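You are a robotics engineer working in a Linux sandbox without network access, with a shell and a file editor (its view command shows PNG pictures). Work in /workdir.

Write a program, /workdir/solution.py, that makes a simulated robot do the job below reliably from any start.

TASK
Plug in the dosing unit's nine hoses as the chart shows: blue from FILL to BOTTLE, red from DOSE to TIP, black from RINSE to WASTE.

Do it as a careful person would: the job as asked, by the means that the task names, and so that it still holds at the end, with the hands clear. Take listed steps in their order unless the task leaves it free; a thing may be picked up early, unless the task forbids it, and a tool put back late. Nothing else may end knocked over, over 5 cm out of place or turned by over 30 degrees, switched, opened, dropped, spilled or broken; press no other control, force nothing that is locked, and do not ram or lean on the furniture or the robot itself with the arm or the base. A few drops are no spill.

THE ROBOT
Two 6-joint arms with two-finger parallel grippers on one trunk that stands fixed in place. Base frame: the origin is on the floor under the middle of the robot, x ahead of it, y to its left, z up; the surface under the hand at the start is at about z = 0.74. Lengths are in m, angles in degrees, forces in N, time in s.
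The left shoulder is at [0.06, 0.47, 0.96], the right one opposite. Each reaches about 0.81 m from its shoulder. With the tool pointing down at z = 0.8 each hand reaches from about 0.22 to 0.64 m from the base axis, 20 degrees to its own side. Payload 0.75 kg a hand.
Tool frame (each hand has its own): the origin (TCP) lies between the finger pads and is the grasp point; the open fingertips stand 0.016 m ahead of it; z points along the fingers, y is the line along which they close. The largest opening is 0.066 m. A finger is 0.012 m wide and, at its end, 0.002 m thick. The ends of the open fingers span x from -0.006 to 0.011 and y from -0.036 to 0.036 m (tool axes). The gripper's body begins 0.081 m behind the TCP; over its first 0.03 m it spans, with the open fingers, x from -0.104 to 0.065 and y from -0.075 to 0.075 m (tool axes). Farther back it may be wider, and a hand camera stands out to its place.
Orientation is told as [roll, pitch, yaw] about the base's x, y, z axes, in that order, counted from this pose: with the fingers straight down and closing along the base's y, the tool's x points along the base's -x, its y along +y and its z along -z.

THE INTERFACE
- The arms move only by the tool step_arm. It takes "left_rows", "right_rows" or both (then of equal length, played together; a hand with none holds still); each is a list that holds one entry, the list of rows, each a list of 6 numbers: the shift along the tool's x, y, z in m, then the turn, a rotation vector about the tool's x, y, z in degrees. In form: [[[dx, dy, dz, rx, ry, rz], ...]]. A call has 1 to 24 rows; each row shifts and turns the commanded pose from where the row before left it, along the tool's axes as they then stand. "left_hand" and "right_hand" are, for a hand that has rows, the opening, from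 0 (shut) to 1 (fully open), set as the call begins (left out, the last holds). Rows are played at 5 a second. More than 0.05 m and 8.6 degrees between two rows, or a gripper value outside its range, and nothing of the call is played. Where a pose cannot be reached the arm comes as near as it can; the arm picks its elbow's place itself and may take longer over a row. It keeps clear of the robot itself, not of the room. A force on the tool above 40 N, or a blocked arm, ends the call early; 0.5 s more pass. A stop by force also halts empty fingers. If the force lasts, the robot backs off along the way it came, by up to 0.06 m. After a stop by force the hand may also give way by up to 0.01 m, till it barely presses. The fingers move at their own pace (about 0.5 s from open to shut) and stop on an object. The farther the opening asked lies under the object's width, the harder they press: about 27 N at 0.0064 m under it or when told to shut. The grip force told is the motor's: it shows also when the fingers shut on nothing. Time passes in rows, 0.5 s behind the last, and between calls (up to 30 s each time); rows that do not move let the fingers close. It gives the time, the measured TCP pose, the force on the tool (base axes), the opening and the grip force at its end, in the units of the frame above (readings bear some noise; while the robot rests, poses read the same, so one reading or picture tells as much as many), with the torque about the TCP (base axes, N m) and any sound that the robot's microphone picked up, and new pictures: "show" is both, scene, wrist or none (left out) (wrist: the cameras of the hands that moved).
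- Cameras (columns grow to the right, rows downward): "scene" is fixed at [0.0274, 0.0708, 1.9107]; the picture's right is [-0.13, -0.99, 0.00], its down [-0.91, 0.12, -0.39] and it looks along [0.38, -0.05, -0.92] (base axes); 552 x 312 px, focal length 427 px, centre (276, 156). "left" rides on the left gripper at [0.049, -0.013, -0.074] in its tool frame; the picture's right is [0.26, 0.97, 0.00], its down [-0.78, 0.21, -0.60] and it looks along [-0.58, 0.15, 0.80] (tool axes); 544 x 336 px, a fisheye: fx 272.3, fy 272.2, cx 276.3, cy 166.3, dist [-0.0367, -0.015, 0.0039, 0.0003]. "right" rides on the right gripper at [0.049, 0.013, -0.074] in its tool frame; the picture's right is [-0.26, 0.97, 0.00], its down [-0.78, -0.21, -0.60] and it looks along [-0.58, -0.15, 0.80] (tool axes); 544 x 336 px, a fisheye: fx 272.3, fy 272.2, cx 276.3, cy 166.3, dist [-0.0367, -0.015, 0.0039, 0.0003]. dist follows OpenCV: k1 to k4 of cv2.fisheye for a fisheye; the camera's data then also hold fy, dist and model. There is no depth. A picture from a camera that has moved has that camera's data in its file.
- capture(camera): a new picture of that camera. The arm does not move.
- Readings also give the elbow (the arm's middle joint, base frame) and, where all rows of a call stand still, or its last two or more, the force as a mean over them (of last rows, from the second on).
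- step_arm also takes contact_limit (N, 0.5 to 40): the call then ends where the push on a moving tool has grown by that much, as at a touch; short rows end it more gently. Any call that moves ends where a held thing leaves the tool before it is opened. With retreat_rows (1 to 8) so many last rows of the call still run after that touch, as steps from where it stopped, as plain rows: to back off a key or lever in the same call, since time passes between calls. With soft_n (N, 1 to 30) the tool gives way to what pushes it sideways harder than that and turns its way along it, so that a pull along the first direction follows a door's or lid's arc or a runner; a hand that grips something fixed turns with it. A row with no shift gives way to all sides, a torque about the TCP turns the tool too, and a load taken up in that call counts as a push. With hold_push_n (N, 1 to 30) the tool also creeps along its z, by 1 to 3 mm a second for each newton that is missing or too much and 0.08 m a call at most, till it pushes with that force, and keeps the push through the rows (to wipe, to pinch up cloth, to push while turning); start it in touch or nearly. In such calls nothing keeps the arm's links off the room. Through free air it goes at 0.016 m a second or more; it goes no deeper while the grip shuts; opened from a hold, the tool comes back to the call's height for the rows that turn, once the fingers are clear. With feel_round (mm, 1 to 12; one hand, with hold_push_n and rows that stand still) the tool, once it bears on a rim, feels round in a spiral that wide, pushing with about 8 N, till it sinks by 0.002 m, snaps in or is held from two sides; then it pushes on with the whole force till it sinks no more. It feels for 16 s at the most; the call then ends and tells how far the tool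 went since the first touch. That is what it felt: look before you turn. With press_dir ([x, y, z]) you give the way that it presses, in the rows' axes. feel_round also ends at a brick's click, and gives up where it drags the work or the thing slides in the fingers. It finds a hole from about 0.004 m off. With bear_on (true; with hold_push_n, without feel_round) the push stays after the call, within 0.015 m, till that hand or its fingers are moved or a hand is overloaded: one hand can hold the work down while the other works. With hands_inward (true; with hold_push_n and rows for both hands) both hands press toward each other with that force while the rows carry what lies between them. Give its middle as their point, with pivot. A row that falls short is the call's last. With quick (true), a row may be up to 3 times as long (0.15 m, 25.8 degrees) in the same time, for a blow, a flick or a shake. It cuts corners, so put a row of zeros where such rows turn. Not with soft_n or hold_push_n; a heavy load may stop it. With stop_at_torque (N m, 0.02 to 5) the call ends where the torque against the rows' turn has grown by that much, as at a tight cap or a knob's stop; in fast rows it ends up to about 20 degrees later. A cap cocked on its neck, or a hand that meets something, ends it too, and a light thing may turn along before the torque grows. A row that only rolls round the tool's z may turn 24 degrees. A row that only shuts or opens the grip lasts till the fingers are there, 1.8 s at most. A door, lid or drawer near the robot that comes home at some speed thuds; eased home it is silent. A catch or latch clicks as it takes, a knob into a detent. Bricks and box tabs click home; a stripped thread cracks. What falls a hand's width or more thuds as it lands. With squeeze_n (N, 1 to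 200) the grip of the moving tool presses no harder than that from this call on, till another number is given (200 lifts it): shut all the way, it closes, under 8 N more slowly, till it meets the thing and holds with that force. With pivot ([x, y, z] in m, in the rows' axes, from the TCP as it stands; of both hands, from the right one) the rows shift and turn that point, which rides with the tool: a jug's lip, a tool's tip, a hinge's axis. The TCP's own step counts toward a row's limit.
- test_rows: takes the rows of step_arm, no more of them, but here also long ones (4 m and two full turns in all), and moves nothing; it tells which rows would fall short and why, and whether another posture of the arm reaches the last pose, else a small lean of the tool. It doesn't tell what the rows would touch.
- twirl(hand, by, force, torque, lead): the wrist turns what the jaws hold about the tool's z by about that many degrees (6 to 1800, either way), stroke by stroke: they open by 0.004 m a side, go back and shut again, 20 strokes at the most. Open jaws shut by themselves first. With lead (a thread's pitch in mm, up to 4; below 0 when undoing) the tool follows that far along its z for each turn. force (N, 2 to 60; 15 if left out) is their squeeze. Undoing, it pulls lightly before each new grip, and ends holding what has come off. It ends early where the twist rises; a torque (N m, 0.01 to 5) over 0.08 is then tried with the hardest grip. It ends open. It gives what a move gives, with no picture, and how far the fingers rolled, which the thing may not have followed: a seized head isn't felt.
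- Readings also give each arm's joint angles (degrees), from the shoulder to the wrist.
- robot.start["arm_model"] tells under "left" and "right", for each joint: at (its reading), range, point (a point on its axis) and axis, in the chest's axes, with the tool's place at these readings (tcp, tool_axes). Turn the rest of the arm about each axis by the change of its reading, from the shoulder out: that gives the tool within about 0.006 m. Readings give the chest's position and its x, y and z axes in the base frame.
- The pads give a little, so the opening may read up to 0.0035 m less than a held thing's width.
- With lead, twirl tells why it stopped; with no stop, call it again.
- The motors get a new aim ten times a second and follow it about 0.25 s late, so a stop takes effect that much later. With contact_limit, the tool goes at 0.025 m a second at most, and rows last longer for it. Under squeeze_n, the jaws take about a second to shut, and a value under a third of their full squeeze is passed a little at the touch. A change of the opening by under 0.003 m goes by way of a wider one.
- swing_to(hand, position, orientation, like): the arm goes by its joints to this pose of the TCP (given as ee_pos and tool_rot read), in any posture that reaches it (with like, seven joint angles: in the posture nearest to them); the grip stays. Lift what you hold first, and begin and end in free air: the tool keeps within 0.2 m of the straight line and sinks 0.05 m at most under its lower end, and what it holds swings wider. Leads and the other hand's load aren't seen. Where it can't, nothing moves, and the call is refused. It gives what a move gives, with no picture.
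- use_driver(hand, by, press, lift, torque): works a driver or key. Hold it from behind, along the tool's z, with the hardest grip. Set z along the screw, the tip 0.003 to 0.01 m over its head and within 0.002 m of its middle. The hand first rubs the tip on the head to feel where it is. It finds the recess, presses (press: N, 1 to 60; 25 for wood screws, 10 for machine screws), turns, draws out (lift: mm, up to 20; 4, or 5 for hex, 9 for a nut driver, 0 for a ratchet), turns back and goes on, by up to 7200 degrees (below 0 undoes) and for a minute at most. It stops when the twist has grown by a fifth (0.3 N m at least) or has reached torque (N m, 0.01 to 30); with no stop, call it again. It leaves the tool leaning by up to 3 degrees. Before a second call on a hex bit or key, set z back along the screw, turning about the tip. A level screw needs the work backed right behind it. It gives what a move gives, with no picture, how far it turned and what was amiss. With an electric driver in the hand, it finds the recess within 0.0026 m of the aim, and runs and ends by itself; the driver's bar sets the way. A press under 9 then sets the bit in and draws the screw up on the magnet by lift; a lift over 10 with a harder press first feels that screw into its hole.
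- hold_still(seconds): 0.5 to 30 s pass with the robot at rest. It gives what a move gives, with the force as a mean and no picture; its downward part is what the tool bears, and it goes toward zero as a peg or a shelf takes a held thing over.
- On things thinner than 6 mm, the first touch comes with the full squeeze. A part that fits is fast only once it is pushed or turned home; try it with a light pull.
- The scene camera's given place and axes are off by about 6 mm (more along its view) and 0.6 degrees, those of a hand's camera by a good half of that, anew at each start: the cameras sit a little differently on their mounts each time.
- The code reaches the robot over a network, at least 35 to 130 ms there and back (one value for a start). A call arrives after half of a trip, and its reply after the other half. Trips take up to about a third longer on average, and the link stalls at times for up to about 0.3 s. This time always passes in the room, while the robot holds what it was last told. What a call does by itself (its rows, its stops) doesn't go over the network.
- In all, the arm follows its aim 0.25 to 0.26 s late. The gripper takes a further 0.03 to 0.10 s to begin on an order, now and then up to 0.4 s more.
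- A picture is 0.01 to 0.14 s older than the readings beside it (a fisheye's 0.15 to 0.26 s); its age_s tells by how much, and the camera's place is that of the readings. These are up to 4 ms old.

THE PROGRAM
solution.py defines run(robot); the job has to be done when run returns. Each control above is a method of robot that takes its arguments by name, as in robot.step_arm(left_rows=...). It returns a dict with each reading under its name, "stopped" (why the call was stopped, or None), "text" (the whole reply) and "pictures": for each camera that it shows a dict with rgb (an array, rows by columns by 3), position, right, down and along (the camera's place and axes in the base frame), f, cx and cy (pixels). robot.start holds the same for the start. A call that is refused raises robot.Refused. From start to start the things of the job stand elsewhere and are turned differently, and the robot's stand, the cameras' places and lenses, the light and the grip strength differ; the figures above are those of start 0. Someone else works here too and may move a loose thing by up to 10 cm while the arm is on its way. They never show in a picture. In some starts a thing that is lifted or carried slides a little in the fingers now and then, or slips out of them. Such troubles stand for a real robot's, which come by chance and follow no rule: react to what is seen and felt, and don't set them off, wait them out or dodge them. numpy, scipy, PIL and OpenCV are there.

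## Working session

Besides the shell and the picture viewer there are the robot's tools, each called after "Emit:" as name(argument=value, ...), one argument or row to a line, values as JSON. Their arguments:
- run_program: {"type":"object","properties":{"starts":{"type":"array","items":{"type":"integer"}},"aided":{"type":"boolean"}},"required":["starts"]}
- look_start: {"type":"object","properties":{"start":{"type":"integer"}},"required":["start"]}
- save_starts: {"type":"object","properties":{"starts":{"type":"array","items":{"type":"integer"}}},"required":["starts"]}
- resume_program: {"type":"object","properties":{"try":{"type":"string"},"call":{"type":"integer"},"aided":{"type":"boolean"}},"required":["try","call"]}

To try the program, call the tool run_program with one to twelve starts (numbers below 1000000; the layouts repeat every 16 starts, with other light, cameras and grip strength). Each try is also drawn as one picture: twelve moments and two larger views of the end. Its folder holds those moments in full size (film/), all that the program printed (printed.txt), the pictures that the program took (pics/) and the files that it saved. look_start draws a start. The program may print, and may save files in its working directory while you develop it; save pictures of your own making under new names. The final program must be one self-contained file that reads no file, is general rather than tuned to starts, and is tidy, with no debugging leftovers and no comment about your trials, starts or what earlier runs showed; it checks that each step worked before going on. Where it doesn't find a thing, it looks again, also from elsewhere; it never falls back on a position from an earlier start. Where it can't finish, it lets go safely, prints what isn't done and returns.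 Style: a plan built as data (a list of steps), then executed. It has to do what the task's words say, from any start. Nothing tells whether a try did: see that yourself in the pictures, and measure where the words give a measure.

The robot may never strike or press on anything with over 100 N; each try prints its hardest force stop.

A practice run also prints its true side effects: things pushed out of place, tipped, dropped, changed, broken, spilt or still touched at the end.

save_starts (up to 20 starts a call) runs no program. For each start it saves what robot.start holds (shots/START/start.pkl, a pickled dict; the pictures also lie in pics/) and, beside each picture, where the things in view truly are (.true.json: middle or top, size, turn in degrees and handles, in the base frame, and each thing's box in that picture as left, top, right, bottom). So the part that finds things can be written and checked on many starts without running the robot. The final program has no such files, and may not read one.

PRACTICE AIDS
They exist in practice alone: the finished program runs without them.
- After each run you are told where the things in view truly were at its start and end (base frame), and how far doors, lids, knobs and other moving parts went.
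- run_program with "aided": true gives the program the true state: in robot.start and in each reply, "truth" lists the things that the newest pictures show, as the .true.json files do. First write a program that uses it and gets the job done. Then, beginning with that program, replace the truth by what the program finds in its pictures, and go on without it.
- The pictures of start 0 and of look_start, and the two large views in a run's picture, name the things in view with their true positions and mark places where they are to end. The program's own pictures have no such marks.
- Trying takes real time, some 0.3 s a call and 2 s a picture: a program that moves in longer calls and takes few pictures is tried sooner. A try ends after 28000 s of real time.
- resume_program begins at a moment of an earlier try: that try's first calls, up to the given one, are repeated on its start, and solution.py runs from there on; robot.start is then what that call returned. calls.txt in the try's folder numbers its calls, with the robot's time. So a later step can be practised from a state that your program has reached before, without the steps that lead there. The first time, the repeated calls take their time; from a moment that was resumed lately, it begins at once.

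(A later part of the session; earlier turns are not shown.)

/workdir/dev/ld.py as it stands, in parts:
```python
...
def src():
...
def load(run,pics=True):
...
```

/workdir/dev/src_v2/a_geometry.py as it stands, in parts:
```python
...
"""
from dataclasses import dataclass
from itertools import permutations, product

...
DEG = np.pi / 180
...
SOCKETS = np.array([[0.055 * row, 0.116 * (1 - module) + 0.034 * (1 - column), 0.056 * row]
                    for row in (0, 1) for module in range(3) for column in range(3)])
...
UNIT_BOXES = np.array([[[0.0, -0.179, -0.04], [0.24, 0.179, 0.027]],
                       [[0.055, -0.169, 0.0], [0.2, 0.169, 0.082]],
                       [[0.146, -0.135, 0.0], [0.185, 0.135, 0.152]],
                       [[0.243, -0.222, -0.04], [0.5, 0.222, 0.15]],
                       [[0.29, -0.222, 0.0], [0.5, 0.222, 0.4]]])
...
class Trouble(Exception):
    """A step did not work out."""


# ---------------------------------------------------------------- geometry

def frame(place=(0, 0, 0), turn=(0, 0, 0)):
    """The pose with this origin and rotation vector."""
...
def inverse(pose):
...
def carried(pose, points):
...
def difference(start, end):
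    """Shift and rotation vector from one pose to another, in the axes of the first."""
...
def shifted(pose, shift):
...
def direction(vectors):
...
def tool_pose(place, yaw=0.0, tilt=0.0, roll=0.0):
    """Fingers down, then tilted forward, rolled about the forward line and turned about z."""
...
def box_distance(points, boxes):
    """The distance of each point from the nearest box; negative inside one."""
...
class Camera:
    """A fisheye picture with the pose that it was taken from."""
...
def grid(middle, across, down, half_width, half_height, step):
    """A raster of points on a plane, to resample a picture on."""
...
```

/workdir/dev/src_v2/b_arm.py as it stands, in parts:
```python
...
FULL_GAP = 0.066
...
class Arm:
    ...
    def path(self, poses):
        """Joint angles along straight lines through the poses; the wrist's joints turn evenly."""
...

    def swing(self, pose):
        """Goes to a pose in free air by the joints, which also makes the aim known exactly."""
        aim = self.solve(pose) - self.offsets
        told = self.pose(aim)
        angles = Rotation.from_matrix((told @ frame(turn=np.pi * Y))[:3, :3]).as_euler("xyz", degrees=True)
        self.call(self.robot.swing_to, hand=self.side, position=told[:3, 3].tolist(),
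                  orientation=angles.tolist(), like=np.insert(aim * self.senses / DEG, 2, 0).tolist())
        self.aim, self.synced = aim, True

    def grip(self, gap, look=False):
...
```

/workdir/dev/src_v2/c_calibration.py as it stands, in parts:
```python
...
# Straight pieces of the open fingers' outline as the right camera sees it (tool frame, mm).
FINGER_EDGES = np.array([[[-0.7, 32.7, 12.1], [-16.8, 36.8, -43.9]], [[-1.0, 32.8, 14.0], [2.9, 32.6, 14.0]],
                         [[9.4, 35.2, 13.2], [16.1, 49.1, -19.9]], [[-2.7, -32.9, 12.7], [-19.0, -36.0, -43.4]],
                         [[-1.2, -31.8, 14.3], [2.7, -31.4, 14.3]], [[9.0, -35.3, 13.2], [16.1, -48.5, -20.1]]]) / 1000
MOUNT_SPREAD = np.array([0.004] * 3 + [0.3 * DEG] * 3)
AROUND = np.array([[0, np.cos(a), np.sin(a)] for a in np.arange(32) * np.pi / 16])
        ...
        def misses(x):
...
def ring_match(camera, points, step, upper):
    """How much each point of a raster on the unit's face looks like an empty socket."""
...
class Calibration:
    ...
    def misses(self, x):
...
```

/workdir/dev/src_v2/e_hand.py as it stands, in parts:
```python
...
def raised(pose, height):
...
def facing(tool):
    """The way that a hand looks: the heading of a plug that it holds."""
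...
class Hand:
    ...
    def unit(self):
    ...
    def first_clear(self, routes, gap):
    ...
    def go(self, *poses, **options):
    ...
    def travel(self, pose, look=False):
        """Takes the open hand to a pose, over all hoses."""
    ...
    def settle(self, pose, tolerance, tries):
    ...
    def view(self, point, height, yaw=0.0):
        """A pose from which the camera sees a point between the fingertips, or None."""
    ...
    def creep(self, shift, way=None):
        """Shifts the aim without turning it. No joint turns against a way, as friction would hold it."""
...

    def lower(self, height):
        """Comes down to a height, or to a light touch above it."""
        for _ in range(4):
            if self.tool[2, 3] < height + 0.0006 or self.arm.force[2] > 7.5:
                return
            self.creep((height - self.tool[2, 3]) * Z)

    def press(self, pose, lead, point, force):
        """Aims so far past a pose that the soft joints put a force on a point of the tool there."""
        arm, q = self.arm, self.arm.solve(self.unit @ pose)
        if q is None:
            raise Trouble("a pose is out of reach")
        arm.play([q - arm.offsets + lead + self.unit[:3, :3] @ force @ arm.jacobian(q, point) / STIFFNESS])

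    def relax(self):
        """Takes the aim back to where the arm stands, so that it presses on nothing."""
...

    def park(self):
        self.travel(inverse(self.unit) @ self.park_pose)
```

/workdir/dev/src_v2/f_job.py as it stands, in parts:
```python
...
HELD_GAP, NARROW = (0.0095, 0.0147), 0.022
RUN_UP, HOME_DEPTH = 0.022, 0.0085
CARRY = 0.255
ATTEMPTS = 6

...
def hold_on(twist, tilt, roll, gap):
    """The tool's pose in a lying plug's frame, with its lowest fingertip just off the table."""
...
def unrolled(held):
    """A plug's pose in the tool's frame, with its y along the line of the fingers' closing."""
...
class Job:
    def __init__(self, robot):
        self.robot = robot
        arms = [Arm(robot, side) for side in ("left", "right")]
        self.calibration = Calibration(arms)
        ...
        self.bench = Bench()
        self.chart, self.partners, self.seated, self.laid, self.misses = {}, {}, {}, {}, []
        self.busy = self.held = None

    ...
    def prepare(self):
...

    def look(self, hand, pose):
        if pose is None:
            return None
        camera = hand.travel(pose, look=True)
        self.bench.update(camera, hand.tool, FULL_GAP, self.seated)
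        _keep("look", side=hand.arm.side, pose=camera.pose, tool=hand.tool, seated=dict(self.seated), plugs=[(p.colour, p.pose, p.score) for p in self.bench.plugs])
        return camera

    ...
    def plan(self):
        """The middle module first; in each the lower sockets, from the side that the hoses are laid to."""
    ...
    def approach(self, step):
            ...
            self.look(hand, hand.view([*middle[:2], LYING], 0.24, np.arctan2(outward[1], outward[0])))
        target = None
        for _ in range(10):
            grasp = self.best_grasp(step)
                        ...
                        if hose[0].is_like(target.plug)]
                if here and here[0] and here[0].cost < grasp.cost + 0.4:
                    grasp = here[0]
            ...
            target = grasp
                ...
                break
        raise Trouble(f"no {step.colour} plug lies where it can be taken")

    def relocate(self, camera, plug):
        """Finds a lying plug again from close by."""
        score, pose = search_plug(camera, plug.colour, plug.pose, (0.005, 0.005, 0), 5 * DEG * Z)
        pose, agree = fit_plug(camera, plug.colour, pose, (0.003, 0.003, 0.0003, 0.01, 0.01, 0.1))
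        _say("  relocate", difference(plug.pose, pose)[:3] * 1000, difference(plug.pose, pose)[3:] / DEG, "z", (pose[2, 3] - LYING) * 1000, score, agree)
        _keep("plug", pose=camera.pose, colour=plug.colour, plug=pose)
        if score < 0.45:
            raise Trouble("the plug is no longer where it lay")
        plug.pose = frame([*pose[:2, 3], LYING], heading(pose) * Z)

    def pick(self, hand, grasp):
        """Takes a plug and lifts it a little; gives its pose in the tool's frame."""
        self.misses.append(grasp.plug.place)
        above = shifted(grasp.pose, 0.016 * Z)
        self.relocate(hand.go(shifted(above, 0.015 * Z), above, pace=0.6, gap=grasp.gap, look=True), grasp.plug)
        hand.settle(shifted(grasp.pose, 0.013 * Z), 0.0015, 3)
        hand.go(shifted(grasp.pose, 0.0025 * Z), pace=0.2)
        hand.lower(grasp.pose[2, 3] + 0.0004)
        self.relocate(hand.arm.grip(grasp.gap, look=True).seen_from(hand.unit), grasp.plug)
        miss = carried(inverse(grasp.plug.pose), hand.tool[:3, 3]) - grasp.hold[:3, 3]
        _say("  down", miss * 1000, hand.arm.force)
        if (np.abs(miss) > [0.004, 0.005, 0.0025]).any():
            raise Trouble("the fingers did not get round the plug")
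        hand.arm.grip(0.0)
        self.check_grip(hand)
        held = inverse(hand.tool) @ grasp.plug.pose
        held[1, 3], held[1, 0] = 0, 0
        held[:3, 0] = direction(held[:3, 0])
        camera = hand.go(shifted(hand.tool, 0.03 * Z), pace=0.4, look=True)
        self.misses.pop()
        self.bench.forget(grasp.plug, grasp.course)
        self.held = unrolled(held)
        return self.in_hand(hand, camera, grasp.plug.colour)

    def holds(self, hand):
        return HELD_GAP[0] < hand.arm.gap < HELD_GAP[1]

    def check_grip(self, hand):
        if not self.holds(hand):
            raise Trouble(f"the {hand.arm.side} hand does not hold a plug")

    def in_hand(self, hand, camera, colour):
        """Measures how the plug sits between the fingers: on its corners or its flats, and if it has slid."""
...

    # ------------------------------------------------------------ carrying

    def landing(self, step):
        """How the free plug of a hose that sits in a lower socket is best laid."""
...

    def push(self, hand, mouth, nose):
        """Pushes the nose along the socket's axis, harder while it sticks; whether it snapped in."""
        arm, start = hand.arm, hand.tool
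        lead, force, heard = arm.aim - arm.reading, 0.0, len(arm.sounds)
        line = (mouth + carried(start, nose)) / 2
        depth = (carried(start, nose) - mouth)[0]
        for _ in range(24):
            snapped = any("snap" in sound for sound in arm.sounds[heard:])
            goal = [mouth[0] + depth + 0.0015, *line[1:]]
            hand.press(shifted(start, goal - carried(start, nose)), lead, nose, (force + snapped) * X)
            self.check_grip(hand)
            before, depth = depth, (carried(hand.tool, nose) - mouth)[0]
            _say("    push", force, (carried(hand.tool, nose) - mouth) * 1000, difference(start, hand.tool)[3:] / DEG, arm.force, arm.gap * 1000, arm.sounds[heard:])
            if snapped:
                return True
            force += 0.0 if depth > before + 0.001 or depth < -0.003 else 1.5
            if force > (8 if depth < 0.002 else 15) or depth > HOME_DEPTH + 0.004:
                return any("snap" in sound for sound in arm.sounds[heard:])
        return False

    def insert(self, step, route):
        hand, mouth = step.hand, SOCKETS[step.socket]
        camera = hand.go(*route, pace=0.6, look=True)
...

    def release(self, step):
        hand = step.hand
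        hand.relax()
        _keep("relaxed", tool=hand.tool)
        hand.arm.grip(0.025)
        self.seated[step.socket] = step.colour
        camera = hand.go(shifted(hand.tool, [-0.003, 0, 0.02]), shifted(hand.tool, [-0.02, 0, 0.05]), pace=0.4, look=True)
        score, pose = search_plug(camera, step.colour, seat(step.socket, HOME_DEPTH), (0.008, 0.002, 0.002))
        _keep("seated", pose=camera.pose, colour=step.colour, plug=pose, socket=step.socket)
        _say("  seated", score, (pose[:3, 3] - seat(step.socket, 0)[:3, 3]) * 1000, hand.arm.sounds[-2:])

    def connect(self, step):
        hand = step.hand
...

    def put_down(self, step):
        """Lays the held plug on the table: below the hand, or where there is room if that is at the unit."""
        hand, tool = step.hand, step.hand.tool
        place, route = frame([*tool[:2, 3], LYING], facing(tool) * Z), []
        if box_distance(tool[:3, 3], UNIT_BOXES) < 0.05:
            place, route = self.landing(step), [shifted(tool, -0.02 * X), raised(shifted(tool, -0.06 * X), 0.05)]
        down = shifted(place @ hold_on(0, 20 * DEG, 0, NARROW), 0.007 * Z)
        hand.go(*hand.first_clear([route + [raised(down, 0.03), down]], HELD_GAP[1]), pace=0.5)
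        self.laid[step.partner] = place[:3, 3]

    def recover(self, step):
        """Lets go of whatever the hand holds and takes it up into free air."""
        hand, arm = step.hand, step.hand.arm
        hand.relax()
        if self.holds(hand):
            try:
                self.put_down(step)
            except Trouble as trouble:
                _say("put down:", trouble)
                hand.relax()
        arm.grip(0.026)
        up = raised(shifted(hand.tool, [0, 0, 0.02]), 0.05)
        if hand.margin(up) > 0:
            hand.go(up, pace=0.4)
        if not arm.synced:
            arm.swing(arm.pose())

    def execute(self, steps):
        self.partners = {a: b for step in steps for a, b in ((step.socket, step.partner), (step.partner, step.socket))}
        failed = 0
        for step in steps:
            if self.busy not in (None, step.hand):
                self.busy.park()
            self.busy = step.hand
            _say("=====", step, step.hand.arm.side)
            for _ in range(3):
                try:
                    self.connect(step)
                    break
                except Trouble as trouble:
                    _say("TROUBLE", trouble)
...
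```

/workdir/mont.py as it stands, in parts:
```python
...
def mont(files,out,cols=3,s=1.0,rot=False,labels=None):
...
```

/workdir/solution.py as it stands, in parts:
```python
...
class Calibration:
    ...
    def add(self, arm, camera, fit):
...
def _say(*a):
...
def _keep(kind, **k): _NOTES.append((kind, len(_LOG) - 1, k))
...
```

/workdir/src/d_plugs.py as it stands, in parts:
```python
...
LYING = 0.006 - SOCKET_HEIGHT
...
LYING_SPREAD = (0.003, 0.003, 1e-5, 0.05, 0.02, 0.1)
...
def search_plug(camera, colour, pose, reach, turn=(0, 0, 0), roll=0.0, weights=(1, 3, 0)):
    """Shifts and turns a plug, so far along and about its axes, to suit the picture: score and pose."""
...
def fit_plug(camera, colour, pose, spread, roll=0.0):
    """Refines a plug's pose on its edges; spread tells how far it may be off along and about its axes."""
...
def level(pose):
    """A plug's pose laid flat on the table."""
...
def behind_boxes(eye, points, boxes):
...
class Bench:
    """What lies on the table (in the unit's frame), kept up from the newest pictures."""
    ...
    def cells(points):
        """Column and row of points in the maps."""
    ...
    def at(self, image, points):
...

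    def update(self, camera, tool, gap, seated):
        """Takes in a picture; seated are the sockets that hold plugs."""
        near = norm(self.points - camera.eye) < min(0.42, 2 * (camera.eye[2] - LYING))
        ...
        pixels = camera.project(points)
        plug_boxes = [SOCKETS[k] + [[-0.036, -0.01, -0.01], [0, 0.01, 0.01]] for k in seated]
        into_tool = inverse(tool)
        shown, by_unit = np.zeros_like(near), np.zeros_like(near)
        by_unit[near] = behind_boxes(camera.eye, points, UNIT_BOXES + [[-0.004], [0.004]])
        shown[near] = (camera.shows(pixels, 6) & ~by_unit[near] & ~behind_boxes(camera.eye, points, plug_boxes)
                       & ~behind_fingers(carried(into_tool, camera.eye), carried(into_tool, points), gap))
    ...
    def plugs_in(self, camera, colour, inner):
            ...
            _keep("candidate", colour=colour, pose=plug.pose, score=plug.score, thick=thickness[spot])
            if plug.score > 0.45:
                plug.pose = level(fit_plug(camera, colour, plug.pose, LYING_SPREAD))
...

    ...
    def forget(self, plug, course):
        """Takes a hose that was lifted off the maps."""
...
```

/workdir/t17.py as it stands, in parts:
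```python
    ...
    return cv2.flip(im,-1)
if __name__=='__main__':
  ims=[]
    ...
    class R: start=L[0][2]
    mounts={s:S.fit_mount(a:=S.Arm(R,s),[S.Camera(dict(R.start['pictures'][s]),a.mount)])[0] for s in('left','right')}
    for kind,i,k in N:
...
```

View /workdir/v/a.png

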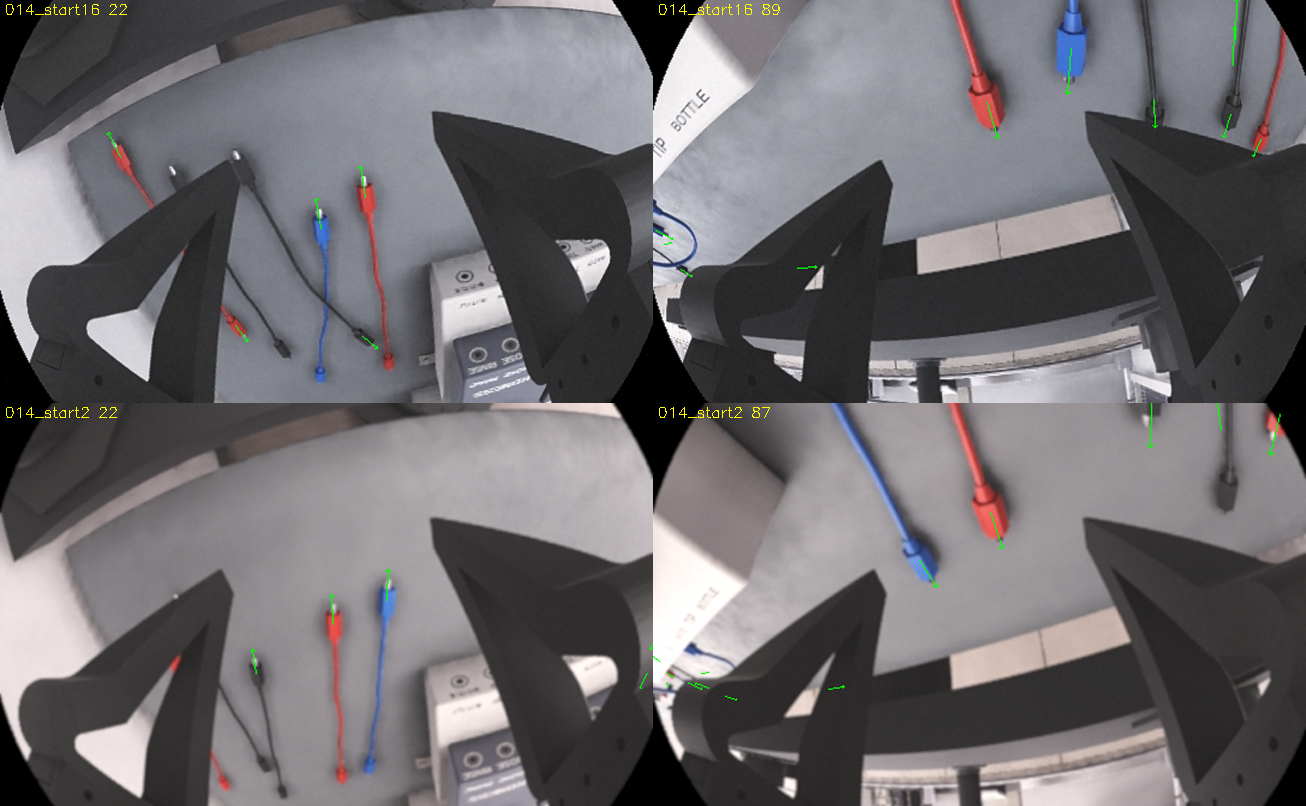

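```bash
cd /workdir; cat t17.py | head -30; cat > t26.py <<'E'
import sys,time;sys.path.insert(0,'dev')
from ld import *
S=src()
def drawbench(b,path=None):
    im=np.dstack([b.maps['blue'],b.maps['black']*0.8,b.maps['red']])*200+40*b.seen[...,None];im=np.uint8(im.clip(0,255)).copy()
    for p in b.plugs:
        a,c=np.int32(b.cells(S.carried(p.pose,[[0,0,0],[.03,0,0]])));cv2.arrowedLine(im,tuple(map(int,a)),tuple(map(int,c)),(255,255,255),1)
    im=np.ascontiguousarray(im[::-1,::-1])
    for p in b.plugs:
        a=np.int32(b.cells(p.place));cv2.putText(im,'%d'%(p.score*100),(im.shape[1]-int(a[0])+5,im.shape[0]-int(a[1])),0,.4,(0,255,255))
    return im
if __name__=='__main__':
    ims=[];lab=[]
    for arg in sys.argv[1:]:
        run,*upto=arg.split(':');upto=list(map(int,upto))
        L,N=load(run);b=S.Bench();t=time.time()
        for kind,c,k in N:
            if kind=='look':
                while upto and c>upto[0]: ims.append(drawbench(b));lab.append(f'{run} {upto.pop(0)}')
                if not upto: break
                b.update(S.Camera(dict(L[c][2]['pictures'][k['side']]),k['pose']),k['tool'],0.066,k['seated'])
        if upto: ims.append(drawbench(b));lab.append(f'{run} end')
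        print(time.time()-t)
    mont(ims,'v/a.png',2,1,labels=lab)
E
python3 t26.py 014_start2:25:240 014_start5:25:240 014_start16:25:240 014_start18:25:240
```

```text
import sys,time;sys.path.insert(0,'dev')
from ld import *
S=src();X,Y,Z=np.eye(3)
def drawbench(B,extra=None,sc=1.5):
    im=np.dstack([B.maps['blue']+B.maps['black']*.7,B.maps['black']*.7+B.maps['blue']*.3,B.maps['red']+B.maps['black']*.7])*200+B.seen[...,None]*35
    im=cv2.resize(np.uint8(im.clip(0,255)),None,fx=sc,fy=sc);P=lambda p:tuple(np.int32((B.cells(p)+.5)*sc))
    for p in B.plugs:
        cv2.circle(im,P(p.place),9,(0,255,0),1);cv2.line(im,P(p.place),P(S.carried(p.pose,.03*X)),(0,255,255),1)
        for q in B.trace(p)[0]: cv2.circle(im,P(q),1,(0,255,0),-1)
    return cv2.flip(im,-1)
if __name__=='__main__':
  ims=[]
  for run in ('010_start2','010_start5'):
    L,N=load(run);B=S.Bench()
    class R: start=L[0][2]
    mounts={s:S.fit_mount(a:=S.Arm(R,s),[S.Camera(dict(R.start['pictures'][s]),a.mount)])[0] for s in('left','right')}
    for kind,i,k in N:
        if kind!='survey': continue
        c=S.Camera(dict(L[i][2]['pictures'][k['side']]),k['pose']).seen_from(k['unit']);C=[]
        S._keep=lambda kind,**k:C.append(k);t=time.time()
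        B.update(c,c.pose@S.inverse(mounts[k['side']]),.066,[])
        print(i,round(time.time()-t,2),' '.join(f"{k['colour'][:3]}({k['pose'][0,3]*100:.0f},{k['pose'][1,3]*100:.0f}) {k['thick']:.2f}/{k['score']:.2f}" for k in C))

    ims.append(drawbench(B))
  mont(ims,'v/a.png',1)
8.278243064880371
10.284965991973877
8.322380304336548
8.378322839736938
```

View /workdir/v/a.png

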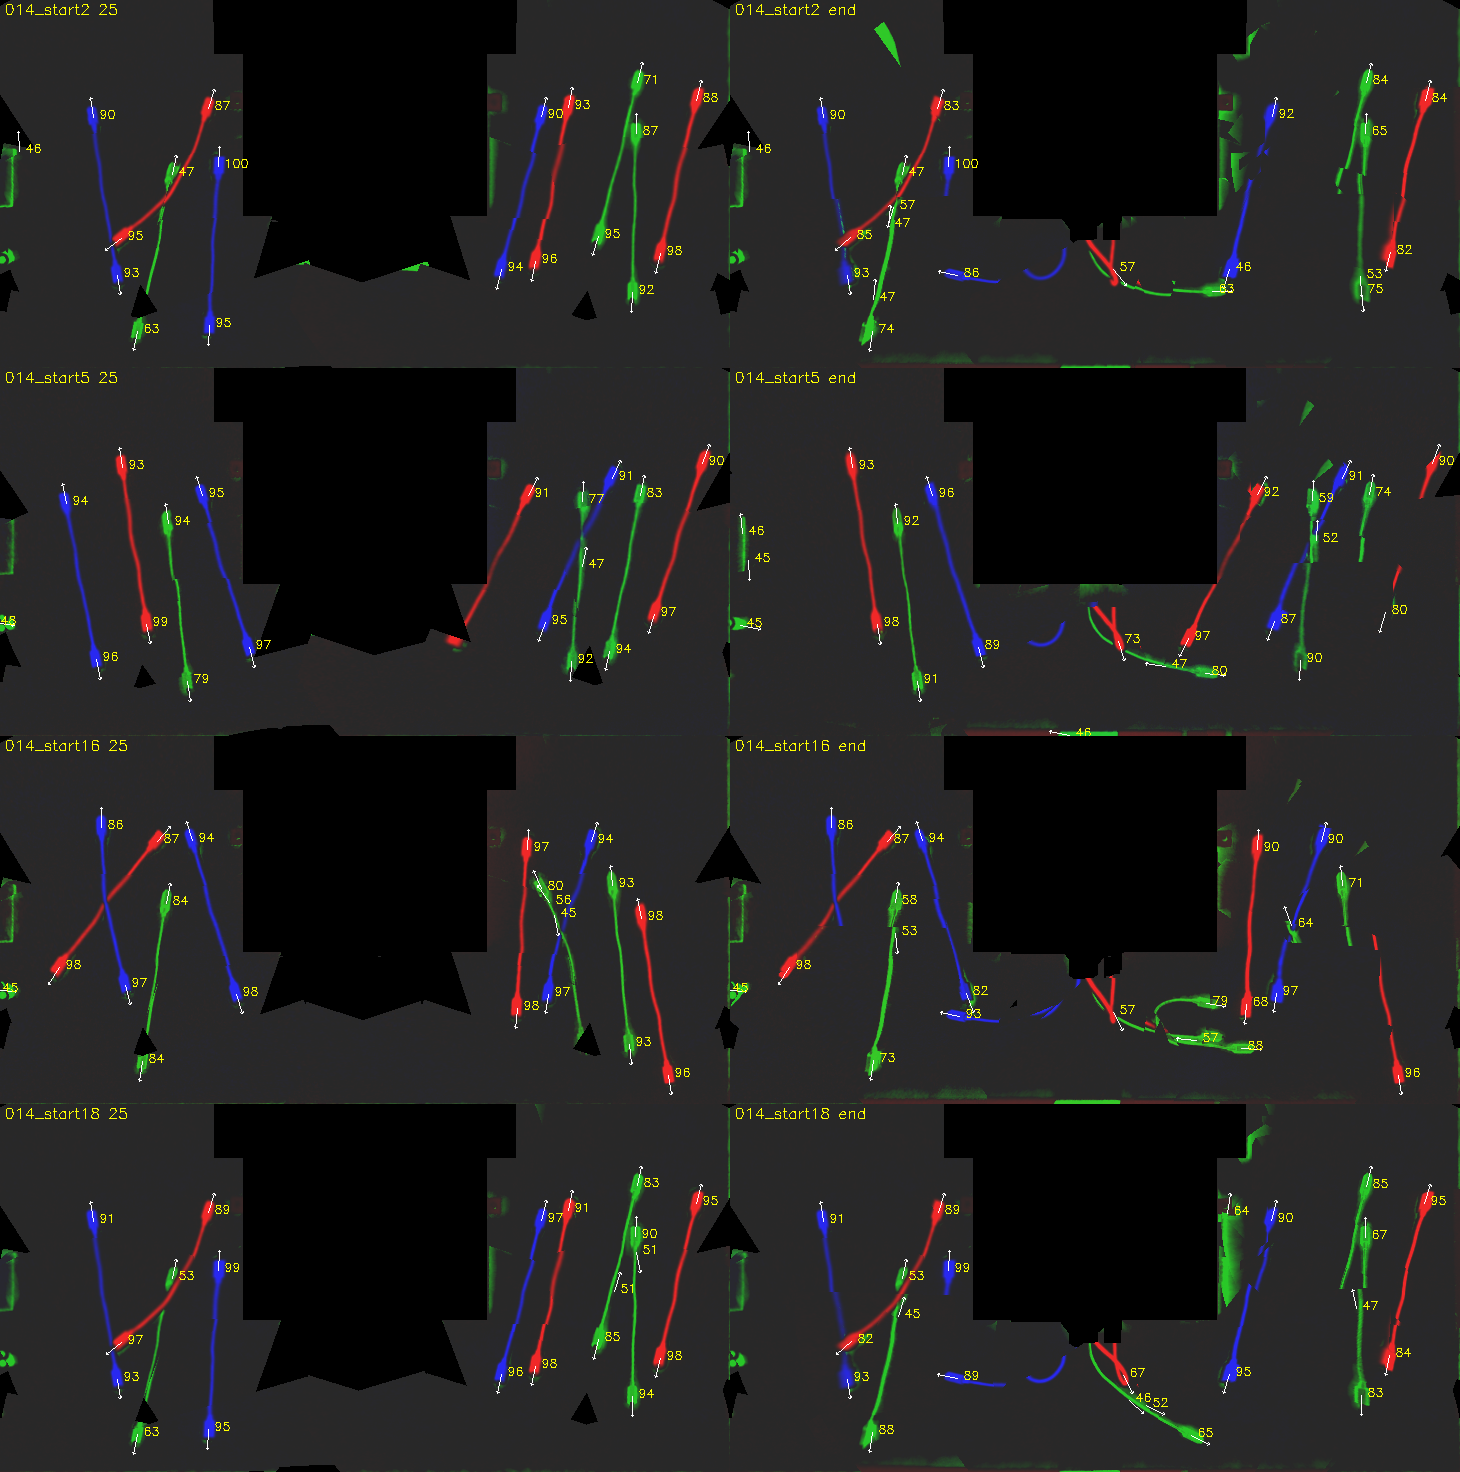

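```bash
cd /workdir; python3 - <<'E'
def sub(path, pairs):
    s=open(path).read()
    for a,b in pairs:
        assert s.count(a)==1,(path,a,s.count(a))
        s=s.replace(a,b)
    open(path,'w').write(s)
def between(path,a,b,new):
    s=open(path).read();i=s.index(a);j=s.index(b,i) if b else len(s);open(path,'w').write(s[:i]+new+s[j:])

between('src/c_calibration.py','FINGER_EDGES =','MOUNT_SPREAD','''FINGER_EDGES = np.array([[[-0.7, 32.3, 12.1], [-16.8, 36.4, -43.9]], [[-1.0, 32.4, 14.0], [2.9, 32.2, 14.0]],
                         [[9.4, 34.8, 13.2], [16.1, 48.7, -19.9]], [[-2.7, -33.3, 12.7], [-19.0, -36.4, -43.4]],
                         [[-1.2, -32.2, 14.3], [2.7, -31.8, 14.3]], [[9.0, -35.7, 13.2], [16.1, -48.9, -20.1]]]) / 1000
''')
sub('src/d_plugs.py',[
('''    def update(self, camera, tool, gap, seated):
        """Takes in a picture; seated are the sockets that hold plugs."""''','''    def update(self, camera, tool, gap, screens):
        """Takes in a picture; screens are boxes that hide the table."""'''),
("        plug_boxes = [SOCKETS[k] + [[-0.036, -0.01, -0.01], [0, 0.01, 0.01]] for k in seated]\n",""),
("behind_boxes(camera.eye, points, plug_boxes)","behind_boxes(camera.eye, points, screens)"),
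("if plug.score > 0.45:","if plug.score > (0.47 if colour == \"black\" else 0.57):"),
])
between('src/e_hand.py','    def lower(self','    def press(self','''    def touch(self, lowest):
        """Comes down till the fingertips rest lightly on something, or to a lowest height."""
        for _ in range(8):
            height = self.tool[2, 3]
            if height < lowest:
                return
            self.creep(-0.003 * Z)
            _say("    touch", (self.tool[2, 3] - height) * 1000, self.arm.force)
            if self.tool[2, 3] > height - 0.0012 or self.arm.force[2] > 8:
                return

''')
J='src/f_job.py'
sub(J,[
("self.bench.update(camera, hand.tool, FULL_GAP, self.seated)","self.bench.update(camera, hand.tool, FULL_GAP, self.screens())"),
("seated=dict(self.seated), plugs","seated=self.screens(), plugs"),
('''    def look(self, hand, pose):''','''    def screens(self):
        """Boxes round the seated plugs and the finished loops."""
        boxes = [SOCKETS[k] + [[-0.036, -0.01, -0.01], [0, 0.01, 0.01]] for k in self.seated]
        for k in self.seated:
            if k < 9 and self.partners[k] in self.seated:
                low, high = sorted(SOCKETS[[k, self.partners[k]], 1])
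                boxes.append(np.array([[-0.105, low - 0.012, -0.015], [0.0, high + 0.012, 0.06]]))
        return boxes

    def look(self, hand, pose):'''),
("here[0].cost < grasp.cost + 0.4","here[0].cost < grasp.cost + 0.6"),
('''        raise Trouble(f"no {step.colour} plug lies where it can be taken")''','''        raise Missing(f"no {step.colour} plug lies where it can be taken")'''),
])
sub('src/a_geometry.py',[('''    """A step did not work out."""
''','''    """A step did not work out."""


class Missing(Trouble):
    """The plug for a step was not found, or cannot be taken where it lies."""
''')])
between(J,'    def relocate(self','    def holds(self','''    def relocate(self, camera, plug):
        """Finds a lying plug again from close by."""
        score, pose = search_plug(camera, plug.colour, plug.pose, (0.007, 0.005, 0), 5 * DEG * Z, weights=CLOSE_UP)
        pose = fit_plug(camera, plug.colour, pose, LYING_SPREAD)
        _say("  relocate", difference(plug.pose, pose)[:3] * 1000, difference(plug.pose, pose)[3:] / DEG, score)
        _keep("plug", pose=camera.pose, colour=plug.colour, plug=pose)
        if score < 0.4:
            raise Trouble("the plug is no longer where it lay")
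        plug.pose = level(pose)

    def straddle(self, hand, grasp):
        """Sets the fingertips on the table to both sides of a plug. The touch tells the table's true height."""
        above = shifted(grasp.pose, 0.016 * Z)
        camera = hand.go(shifted(above, 0.015 * Z), above, pace=0.6, gap=grasp.gap, look=True)
        self.relocate(camera, grasp.plug)
        for _ in range(3):
            hand.settle(shifted(grasp.pose, 0.013 * Z), 0.0015, 3)
            hand.go(shifted(grasp.pose, 0.003 * Z), pace=0.2)
            hand.touch(grasp.pose[2, 3] - 0.006)
            rise, sight = hand.tool[2, 3] - grasp.pose[2, 3], grasp.plug.place - camera.eye
            grasp.plug.pose = shifted(grasp.plug.pose, sight * min(rise, 0.0015) / sight[2])
            miss = carried(inverse(grasp.plug.pose), hand.tool[:3, 3]) - grasp.hold[:3, 3]
            _say("  down", rise * 1000, miss * 1000, hand.arm.force)
            if rise > 0.004:
                break
            if -0.005 < miss[0] < 0.0035 and abs(miss[1]) < 0.005:
                return
            hand.go(shifted(hand.tool, 0.013 * Z), pace=0.3)
        raise Trouble("the fingers did not get round the plug")

    def pick(self, hand, grasp):
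        """Takes a plug and lifts it a little; gives its pose in the tool's frame."""
        self.misses.append(grasp.plug.place)
        self.straddle(hand, grasp)
        hand.arm.grip(0.0)
        self.check_grip(hand)
        held = inverse(hand.tool) @ grasp.plug.pose
        held[1, 3], held[1, 0] = 0, 0
        held[:3, 0] = direction(held[:3, 0])
        self.held = unrolled(held)
        self.bench.forget(grasp.plug, grasp.course)
        held = self.in_hand(hand, hand.go(shifted(hand.tool, 0.03 * Z), pace=0.4, look=True), grasp.plug.colour, 0.004)
        self.misses.pop()
        return held

''')
between(J,'    def in_hand(self','    # ------------------------------------------------------------ carrying','''    def in_hand(self, hand, camera, colour, play=0.0):
        """Measures how the plug sits between the fingers: on its corners or its flats, and if it has slid."""
        self.check_grip(hand)
        camera, gap = camera.at(hand.arm.mount), hand.arm.gap
        rolls = np.radians([0] if gap > 0.0127 else [30] if gap < 0.0118 else [-17, 17])
        near, wide = (max(((*search_plug(camera, colour, self.held, reach, turn * DEG * Y, roll, CLOSE_UP), roll)
                           for roll in rolls), key=lambda found: found[0])
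                      for reach, turn in (((play, 0, 0), 0), ((0.009, 0, 0.006), 25)))
        slid = wide[0] > near[0] + (0.04 if play else 0.08)
        score, start, roll = wide if slid else near
        fitted = fit_plug(camera, colour, start, (0.001, 0.0002, 0.001 if slid else 0.0004, 0.1, 0.04, 0.005), roll)
        _say("  held", fitted[:3, 3] * 1000, "off", difference(self.held, fitted) * ([1000] * 3 + [57.3] * 3), "scores", near[0], wide[0], "SLID" * int(slid), gap * 1000)
        _keep("held", side=hand.arm.side, pose=camera.pose, colour=colour, plug=fitted, prior=self.held, roll=roll)
        self.held = unrolled(fitted)
        if slid and score < 0.5:
            raise Trouble("the plug has shifted in the fingers")
        return self.held

''')
between(J,'    def push(self','    def insert(self','''    def push(self, hand, mouth, nose):
        """Pushes the nose along the socket's axis, harder while it sticks; whether it snapped in."""
        arm, start = hand.arm, hand.tool
        lead, force, snaps = arm.aim - arm.reading, 0.0, arm.heard("snap")
        line = (mouth + carried(start, nose)) / 2
        depth = (carried(start, nose) - mouth)[0]
        for _ in range(24):
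            snapped = arm.heard("snap") > snaps
            goal = [mouth[0] + depth + 0.0015, *line[1:]]
            try:
                hand.press(shifted(start, goal - carried(start, nose)), lead, nose, (force + snapped) * X)
            except Trouble as trouble:
                _say("    push stopped", trouble)
                break
            before, depth = depth, (carried(hand.tool, nose) - mouth)[0]
            _say("    push", force, (carried(hand.tool, nose) - mouth) * 1000, difference(start, hand.tool)[3:] / DEG, arm.force, arm.gap * 1000, arm.heard("snap") - snaps)
            force += 0.0 if depth > before + 0.001 or depth < -0.003 else 1.5
            if snapped or not self.holds(hand) or force > (8 if depth < 0.002 else 15) or depth > HOME_DEPTH + 0.004:
                break
        return arm.heard("snap") > snaps

''')
sub('src/b_arm.py',[('''    def swing(self, pose):''','''    def heard(self, sound):
        """How often a sound has come during this arm's calls."""
        return sum(line.count(sound) for line in self.sounds)

    def swing(self, pose):''')])
between(J,'    def release(self','    def connect(self','''    def release(self, step):
        hand = step.hand
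        self.seated[step.socket] = step.colour
        hand.relax()
        hand.arm.grip(0.025)
        hand.go(shifted(hand.tool, [-0.003, 0, 0.02]), shifted(hand.tool, [-0.02, 0, 0.05]), pace=0.4)
        hand.resync()
        _say("  seated", hand.arm.sounds[-2:])

''')
between(J,'    def put_down(self',None,'''    def put_down(self, step):
        """Lays the held plug on the table: below the hand, or where there is room if that is at the unit."""
        hand, tool = step.hand, step.hand.tool
        place, route = frame([*tool[:2, 3], LYING], facing(tool) * Z), []
        if box_distance(tool[:3, 3], UNIT_BOXES) < 0.05:
            hand.go(shifted(tool, -0.025 * X), pace=0.15)
            place, route = self.landing(step), [raised(shifted(tool, -0.06 * X), 0.05)]
        down = shifted(place @ hold_on(0, 20 * DEG, 0, NARROW), 0.007 * Z)
        hand.go(*hand.first_clear([route + [raised(down, 0.03), down]], HELD_GAP[1]), pace=0.5)

    def recover(self, step):
        """Lets go of whatever the hand holds and takes it up into free air."""
        hand = step.hand
        with suppress(Trouble):
            hand.relax()
            if self.holds(hand) and step.socket not in self.seated:
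                self.put_down(step)
        with suppress(Trouble):
            hand.relax()
            hand.arm.grip(0.026)
        if step.socket not in self.seated:
            self.laid.pop(step.socket, None)
            self.hints.append(hand.tool[:3, 3])
        for lift in ([0, 0, 0.02], [-0.02, 0, 0.02], [0.02, 0, 0.02]):
            with suppress(Trouble):
                hand.go(raised(shifted(hand.tool, lift), 0.05), pace=0.4)
                hand.resync()
                return

    # ------------------------------------------------------------ the whole

    def employ(self, hand):
        """Only one hand at a time is over the table's middle."""
        if self.busy not in (None, hand):
            self.busy.park()
        self.busy = hand

    def inspect(self):
        """Looks at the sockets and strikes those off the list that show no plug."""
        for hand, y in product(self.hands, (0.04, 0.12)):
            self.employ(hand)
            pose = tool_pose([-0.03, y * hand.sign, 0.12], -hand.sign * 10 * DEG, 5 * DEG)
            camera = hand.travel(pose, look=True)
            matches = {k: ring_match(camera, grid(SOCKETS[k], Y, Z, 0.014, 0.014, 0.0005), 0.0005, k > 8).max()
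                       for k in range(18) if abs(SOCKETS[k, 1] - y * hand.sign) < 0.045}
            _say("inspect", {k: (round(float(m), 2), k in self.seated) for k, m in matches.items()})
            _keep("inspect", side=hand.arm.side, pose=camera.pose, seated=dict(self.seated))

    def attempt(self, step):
        self.employ(step.hand)
        _say("=====", step, step.hand.arm.side)
        for _ in range(ATTEMPTS):
            try:
                self.connect(step)
            except Trouble as trouble:
                _say("TROUBLE", trouble)
                print(f"{step}: {trouble}")
                self.recover(step)
                if isinstance(trouble, Missing):
                    return
            finally:
                step.hand.fix = np.eye(4)
            if step.socket in self.seated:
                return

    def execute(self, steps):
        self.partners = {a: b for step in steps for a, b in ((step.socket, step.partner), (step.partner, step.socket))}
        for _ in range(ROUNDS):
            for step in steps:
                if step.socket not in self.seated and (step.partner in self.seated or not step.upper):
                    self.attempt(step)
            self.inspect()
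            if len(self.seated) == len(steps):
                return


def run(robot):
    job, steps = Job(robot), []
    try:
        job.prepare()
        steps = job.plan()[:_STEPS]
        job.execute(steps)
    except Trouble as trouble:
        _say("GAVE UP", trouble)
        print(f"Stopped: {trouble}")
    with suppress(Trouble):
        job.employ(None)
    left = [str(step) for step in steps if step.socket not in job.seated]
    print("Not done: " + (", ".join(left) or "all hoses") if left or not steps else "All nine hoses are plugged in.")
''')
sub(J,[("ATTEMPTS = 6","ATTEMPTS, ROUNDS = 4, 1\nCLOSE_UP = (1, 0.5, 1)"),
("        self.chart, self.partners, self.seated, self.laid, self.misses = {}, {}, {}, {}, []","        self.chart, self.partners, self.seated, self.laid = {}, {}, {}, {}\n        self.misses, self.hints = [], []"),
('''        target = None
        for _ in range(10):''','''        while self.hints:
            self.look(hand, hand.view([*self.hints.pop()[:2], LYING], 0.24))
        target = None
        for _ in range(10):'''),
])
sub('src/e_hand.py',[('''    def park(self):''','''    def resync(self):
        """Makes the aim known again after a stop."""
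        if not self.arm.synced:
            self.arm.swing(self.arm.pose())

    def park(self):''')])
sub('src/a_geometry.py',[("from dataclasses import dataclass\n","from contextlib import suppress\nfrom dataclasses import dataclass\n")])
E
cat dev/replay.py | head -40; dev/mk.sh; python3 -m pyflakes solution.py 2>/dev/null | head
```

```text
from ld import *
def replay(S,L):
    """per call: (side, aim, reading, force) with the aim rebuilt from the rows"""
    class R: start=L[0][2]
    A={s:S.Arm(R,s) for s in('left','right')};out={}
    for i,(n,k,o) in enumerate(L):
        if n not in('step_arm','swing_to'): continue
        s=k.get('hand') or ('left' if 'left_rows' in k else 'right');a=A[s];a.note(o)
        if n=='swing_to':
            P=S.frame(k['position']);P[:3,:3]=S.Rotation.from_euler('xyz',k['orientation'],degrees=True).as_matrix();a.aim=a.solve(P@S.frame(turn=np.pi*S.Y));aims=[a.aim]
        else:
            P=a.pose(a.aim);aims=[]
            for r in k[s+'_rows'][0]: P=P@S.frame(r[:3],np.radians(r[3:]));aims.append(a.solve(P))
            a.aim=a.reading if o['stopped'] else aims[-1]
        out[i]=(s,a.aim,a.reading,a.force,aims,a)
    return out
```

```bash
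cd /workdir; cat > dev/names.py <<'E'
import ast,builtins,sys
src=open(sys.argv[1] if len(sys.argv)>1 else '/workdir/solution.py').read();t=ast.parse(src)
defined=set(dir(builtins));used={};attrs=set();usedattrs={}
for n in ast.walk(t):
    if isinstance(n,(ast.FunctionDef,ast.ClassDef)): defined.add(n.name);attrs.add(n.name)
    elif isinstance(n,ast.arg): defined.add(n.arg)
    elif isinstance(n,ast.alias): defined.add((n.asname or n.name).split('.')[0])
    elif isinstance(n,ast.ExceptHandler) and n.name: defined.add(n.name)
    elif isinstance(n,ast.Name):
        if isinstance(n.ctx,ast.Store): defined.add(n.id);attrs.add(n.id)
        else: used[n.id]=n.lineno
    elif isinstance(n,ast.Attribute):
        if isinstance(n.ctx,ast.Store): attrs.add(n.attr)
        elif isinstance(n.value,ast.Name) and n.value.id in('self','hand','arm','step','grasp','plug','job','camera') or isinstance(n.value,ast.Attribute) and n.value.attr in('hand','arm','bench','plug'): usedattrs[n.attr]=n.lineno
print('undefined',{k:v for k,v in used.items() if k not in defined},{k:v for k,v in usedattrs.items() if k not in attrs})
allattr={n.attr for n in ast.walk(t) if isinstance(n,ast.Attribute) and isinstance(n.ctx,ast.Load)}
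top=[n.name for n in ast.walk(t) if isinstance(n,(ast.FunctionDef,ast.ClassDef))]+[x.id for n in t.body if isinstance(n,ast.Assign) for tt in n.targets for x in ast.walk(tt) if isinstance(x,ast.Name)]
print('unused',[k for k in top if k not in used and k not in allattr and not k.startswith('__')])
E
python3 dev/names.py
```

```text
undefined {} {}
unused []
```

Emit:
run_program(
  starts=[1,3],
)

```text
start 1: the program ran to its end; ended at 1435 s after 865 calls; force stops 0; side effects: none; picture: runs/015_start1/film.png
truly, at the start (base frame, m): blue hose middle [0.352, 0.137, 0.743]; blue hose plug middle [0.233, 0.118, 0.746], turned 174.0 degrees; blue hose plug middle [0.471, 0.155, 0.746], turned -152.0 degrees; blue hose middle [0.495, -0.36, 0.743]; blue hose plug middle [0.378, -0.335, 0.746], turned 153.0 degrees; blue hose plug middle [0.613, -0.386, 0.746], turned -173.0 degrees; blue hose middle [0.49, 0.366, 0.743]; blue hose plug middle [0.371, 0.35, 0.746], turned 173.0 degrees; blue hose plug middle [0.609, 0.382, 0.746], turned -153.0 degrees; red hose middle [0.437, -0.487, 0.743]; red hose plug middle [0.317, -0.489, 0.746], turned 174.0 degrees; red hose plug middle [0.557, -0.485, 0.746], turned -168.0 degrees; red hose middle [0.367, 0.28, 0.743]; red hose plug middle [0.247, 0.288, 0.746], turned 170.0 degrees; red hose plug middle [0.487, 0.273, 0.746], turned -173.0 degrees; red hose middle [0.405, -0.303, 0.743]
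truly, at the end (base frame, m): blue hose middle [0.38, 0.069, 0.795]; blue hose plug middle [0.468, 0.075, 0.831], turned 95.0 degrees; blue hose plug middle [0.413, 0.041, 0.776], turned 90.0 degrees; blue hose middle [0.383, -0.181, 0.81]; blue hose plug middle [0.413, -0.225, 0.776], turned 24.0 degrees; blue hose plug middle [0.468, -0.157, 0.831], turned 87.0 degrees; blue hose middle [0.383, -0.026, 0.792]; blue hose plug middle [0.413, -0.041, 0.775], turned 135.0 degrees; blue hose plug middle [0.468, -0.041, 0.831], turned -89.0 degrees; red hose middle [0.386, -0.106, 0.801]; red hose plug middle [0.468, -0.075, 0.832], turned -90.0 degrees; red hose plug middle [0.413, -0.109, 0.775], turned -64.0 degrees; red hose middle [0.385, 0.074, 0.798]; red hose plug middle [0.468, 0.041, 0.831], turned 94.0 degrees; red hose plug middle [0.413, 0.075, 0.775], turned -68.0 degrees; red hose middle [0.38, -0.202, 0.793]
black hose into HARDNESS RINSE: the right arm stopped: stopped in row 12 (right hand): the arm was blocked (upper arm on something outside); the commanded pose is now the measured one
black hose into HARDNESS RINSE: the right arm stopped: stopped in row 4 (right hand): the arm was blocked (upper arm on something outside); the commanded pose is now the measured one
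black hose into HARDNESS RINSE: the right arm stopped: stopped in row 4 (right hand): the arm was blocked (upper arm on something outside); the commanded pose is now the measured one
black hose into HARDNESS RINSE: the right arm stopped: stopped in row 3 (right hand): the arm was blocked (upper arm on something outside); the commanded pose is now the measured one
black hose into ACID RINSE: the plug would not go in
black hose into ACID RINSE: the plug would not go in
black hose into ACID RINSE: the plug would not go in
black hose into ACID RINSE: no black plug lies where it can be taken
Stopped: the left hand finds no free way
Not done: black hose into HARDNESS RINSE, black hose into ACID RINSE

start 3: the program ran to its end; ended at 1631 s after 972 calls; force stops 5, the hardest at 40 N; side effects: none; picture: runs/015_start3/film.png
truly, at the start (base frame, m): blue hose middle [0.461, 0.146, 0.743]; blue hose plug middle [0.348, 0.106, 0.746], turned -175.0 degrees; blue hose plug middle [0.575, 0.186, 0.746], turned -141.0 degrees; blue hose middle [0.472, -0.357, 0.743]; blue hose plug middle [0.353, -0.345, 0.746], turned 140.0 degrees; blue hose plug middle [0.591, -0.378, 0.746], turned -164.0 degrees; blue hose middle [0.373, 0.296, 0.743]; blue hose plug middle [0.254, 0.283, 0.746], turned 172.0 degrees; blue hose plug middle [0.493, 0.308, 0.746], turned -155.0 degrees; red hose middle [0.408, -0.508, 0.743]; red hose plug middle [0.29, -0.485, 0.746], turned 162.0 degrees; red hose plug middle [0.526, -0.531, 0.746], turned 180.0 degrees; red hose middle [0.348, 0.255, 0.743]; red hose plug middle [0.228, 0.245, 0.746], turned 178.0 degrees; red hose plug middle [0.468, 0.265, 0.746], turned -164.0 degrees; red hose middle [0.404, -0.326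, 0.743]
truly, at the end (base frame, m): blue hose middle [0.381, 0.071, 0.796]; blue hose plug middle [0.468, 0.075, 0.833], turned 85.0 degrees; blue hose plug middle [0.413, 0.041, 0.776], turned -66.0 degrees; blue hose middle [0.39, -0.206, 0.804]; blue hose plug middle [0.413, -0.225, 0.776], turned 91.0 degrees; blue hose plug middle [0.468, -0.157, 0.831], turned 89.0 degrees; blue hose middle [0.381, -0.03, 0.794]; blue hose plug middle [0.468, -0.041, 0.832], turned 94.0 degrees; blue hose plug middle [0.413, -0.041, 0.775], turned -86.0 degrees; red hose middle [0.38, -0.204, 0.799]; red hose plug middle [0.468, -0.191, 0.831], turned -103.0 degrees; red hose plug middle [0.413, -0.191, 0.775], turned -42.0 degrees; red hose middle [0.386, 0.072, 0.8]; red hose plug middle [0.468, 0.041, 0.833], turned 89.0 degrees; red hose plug middle [0.413, 0.075, 0.776], turned -79.0 degrees; red hose middle [0.384, -0.105, 0.801]
black hose into HARDNESS WASTE: the right arm stopped: stopped in row 1 (right hand): the force on the tool passed its limit at 40 N (the readings are from after the stop); the commanded pose is now the measured one
blue hose into HARDNESS FILL: the right arm stopped: stopped in row 1 (right hand): the force on the tool passed its limit at 40 N (the readings are from after the stop); the commanded pose is now the measured one
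blue hose into HARDNESS FILL: the right arm stopped: stopped in row 1 (right hand): the force on the tool passed its limit at 40 N (the readings are from after the stop); the commanded pose is now the measured one
black hose into HARDNESS RINSE: the plug has shifted in the fingers
black hose into HARDNESS RINSE: the right arm stopped: stopped in row 1 (right hand): the force on the tool passed its limit at 40 N (the readings are from after the stop); the commanded pose is now the measured one
black hose into HARDNESS RINSE: the right arm stopped: stopped in row 1 (right hand): the force on the tool passed its limit at 40 N (the readings are from after the stop); the commanded pose is now the measured one
red hose into ACID DOSE: the plug would not go in
blue hose into ACID FILL: the plug would not go in
Stopped: the left hand finds no free way
All nine hoses are plugged in.
```

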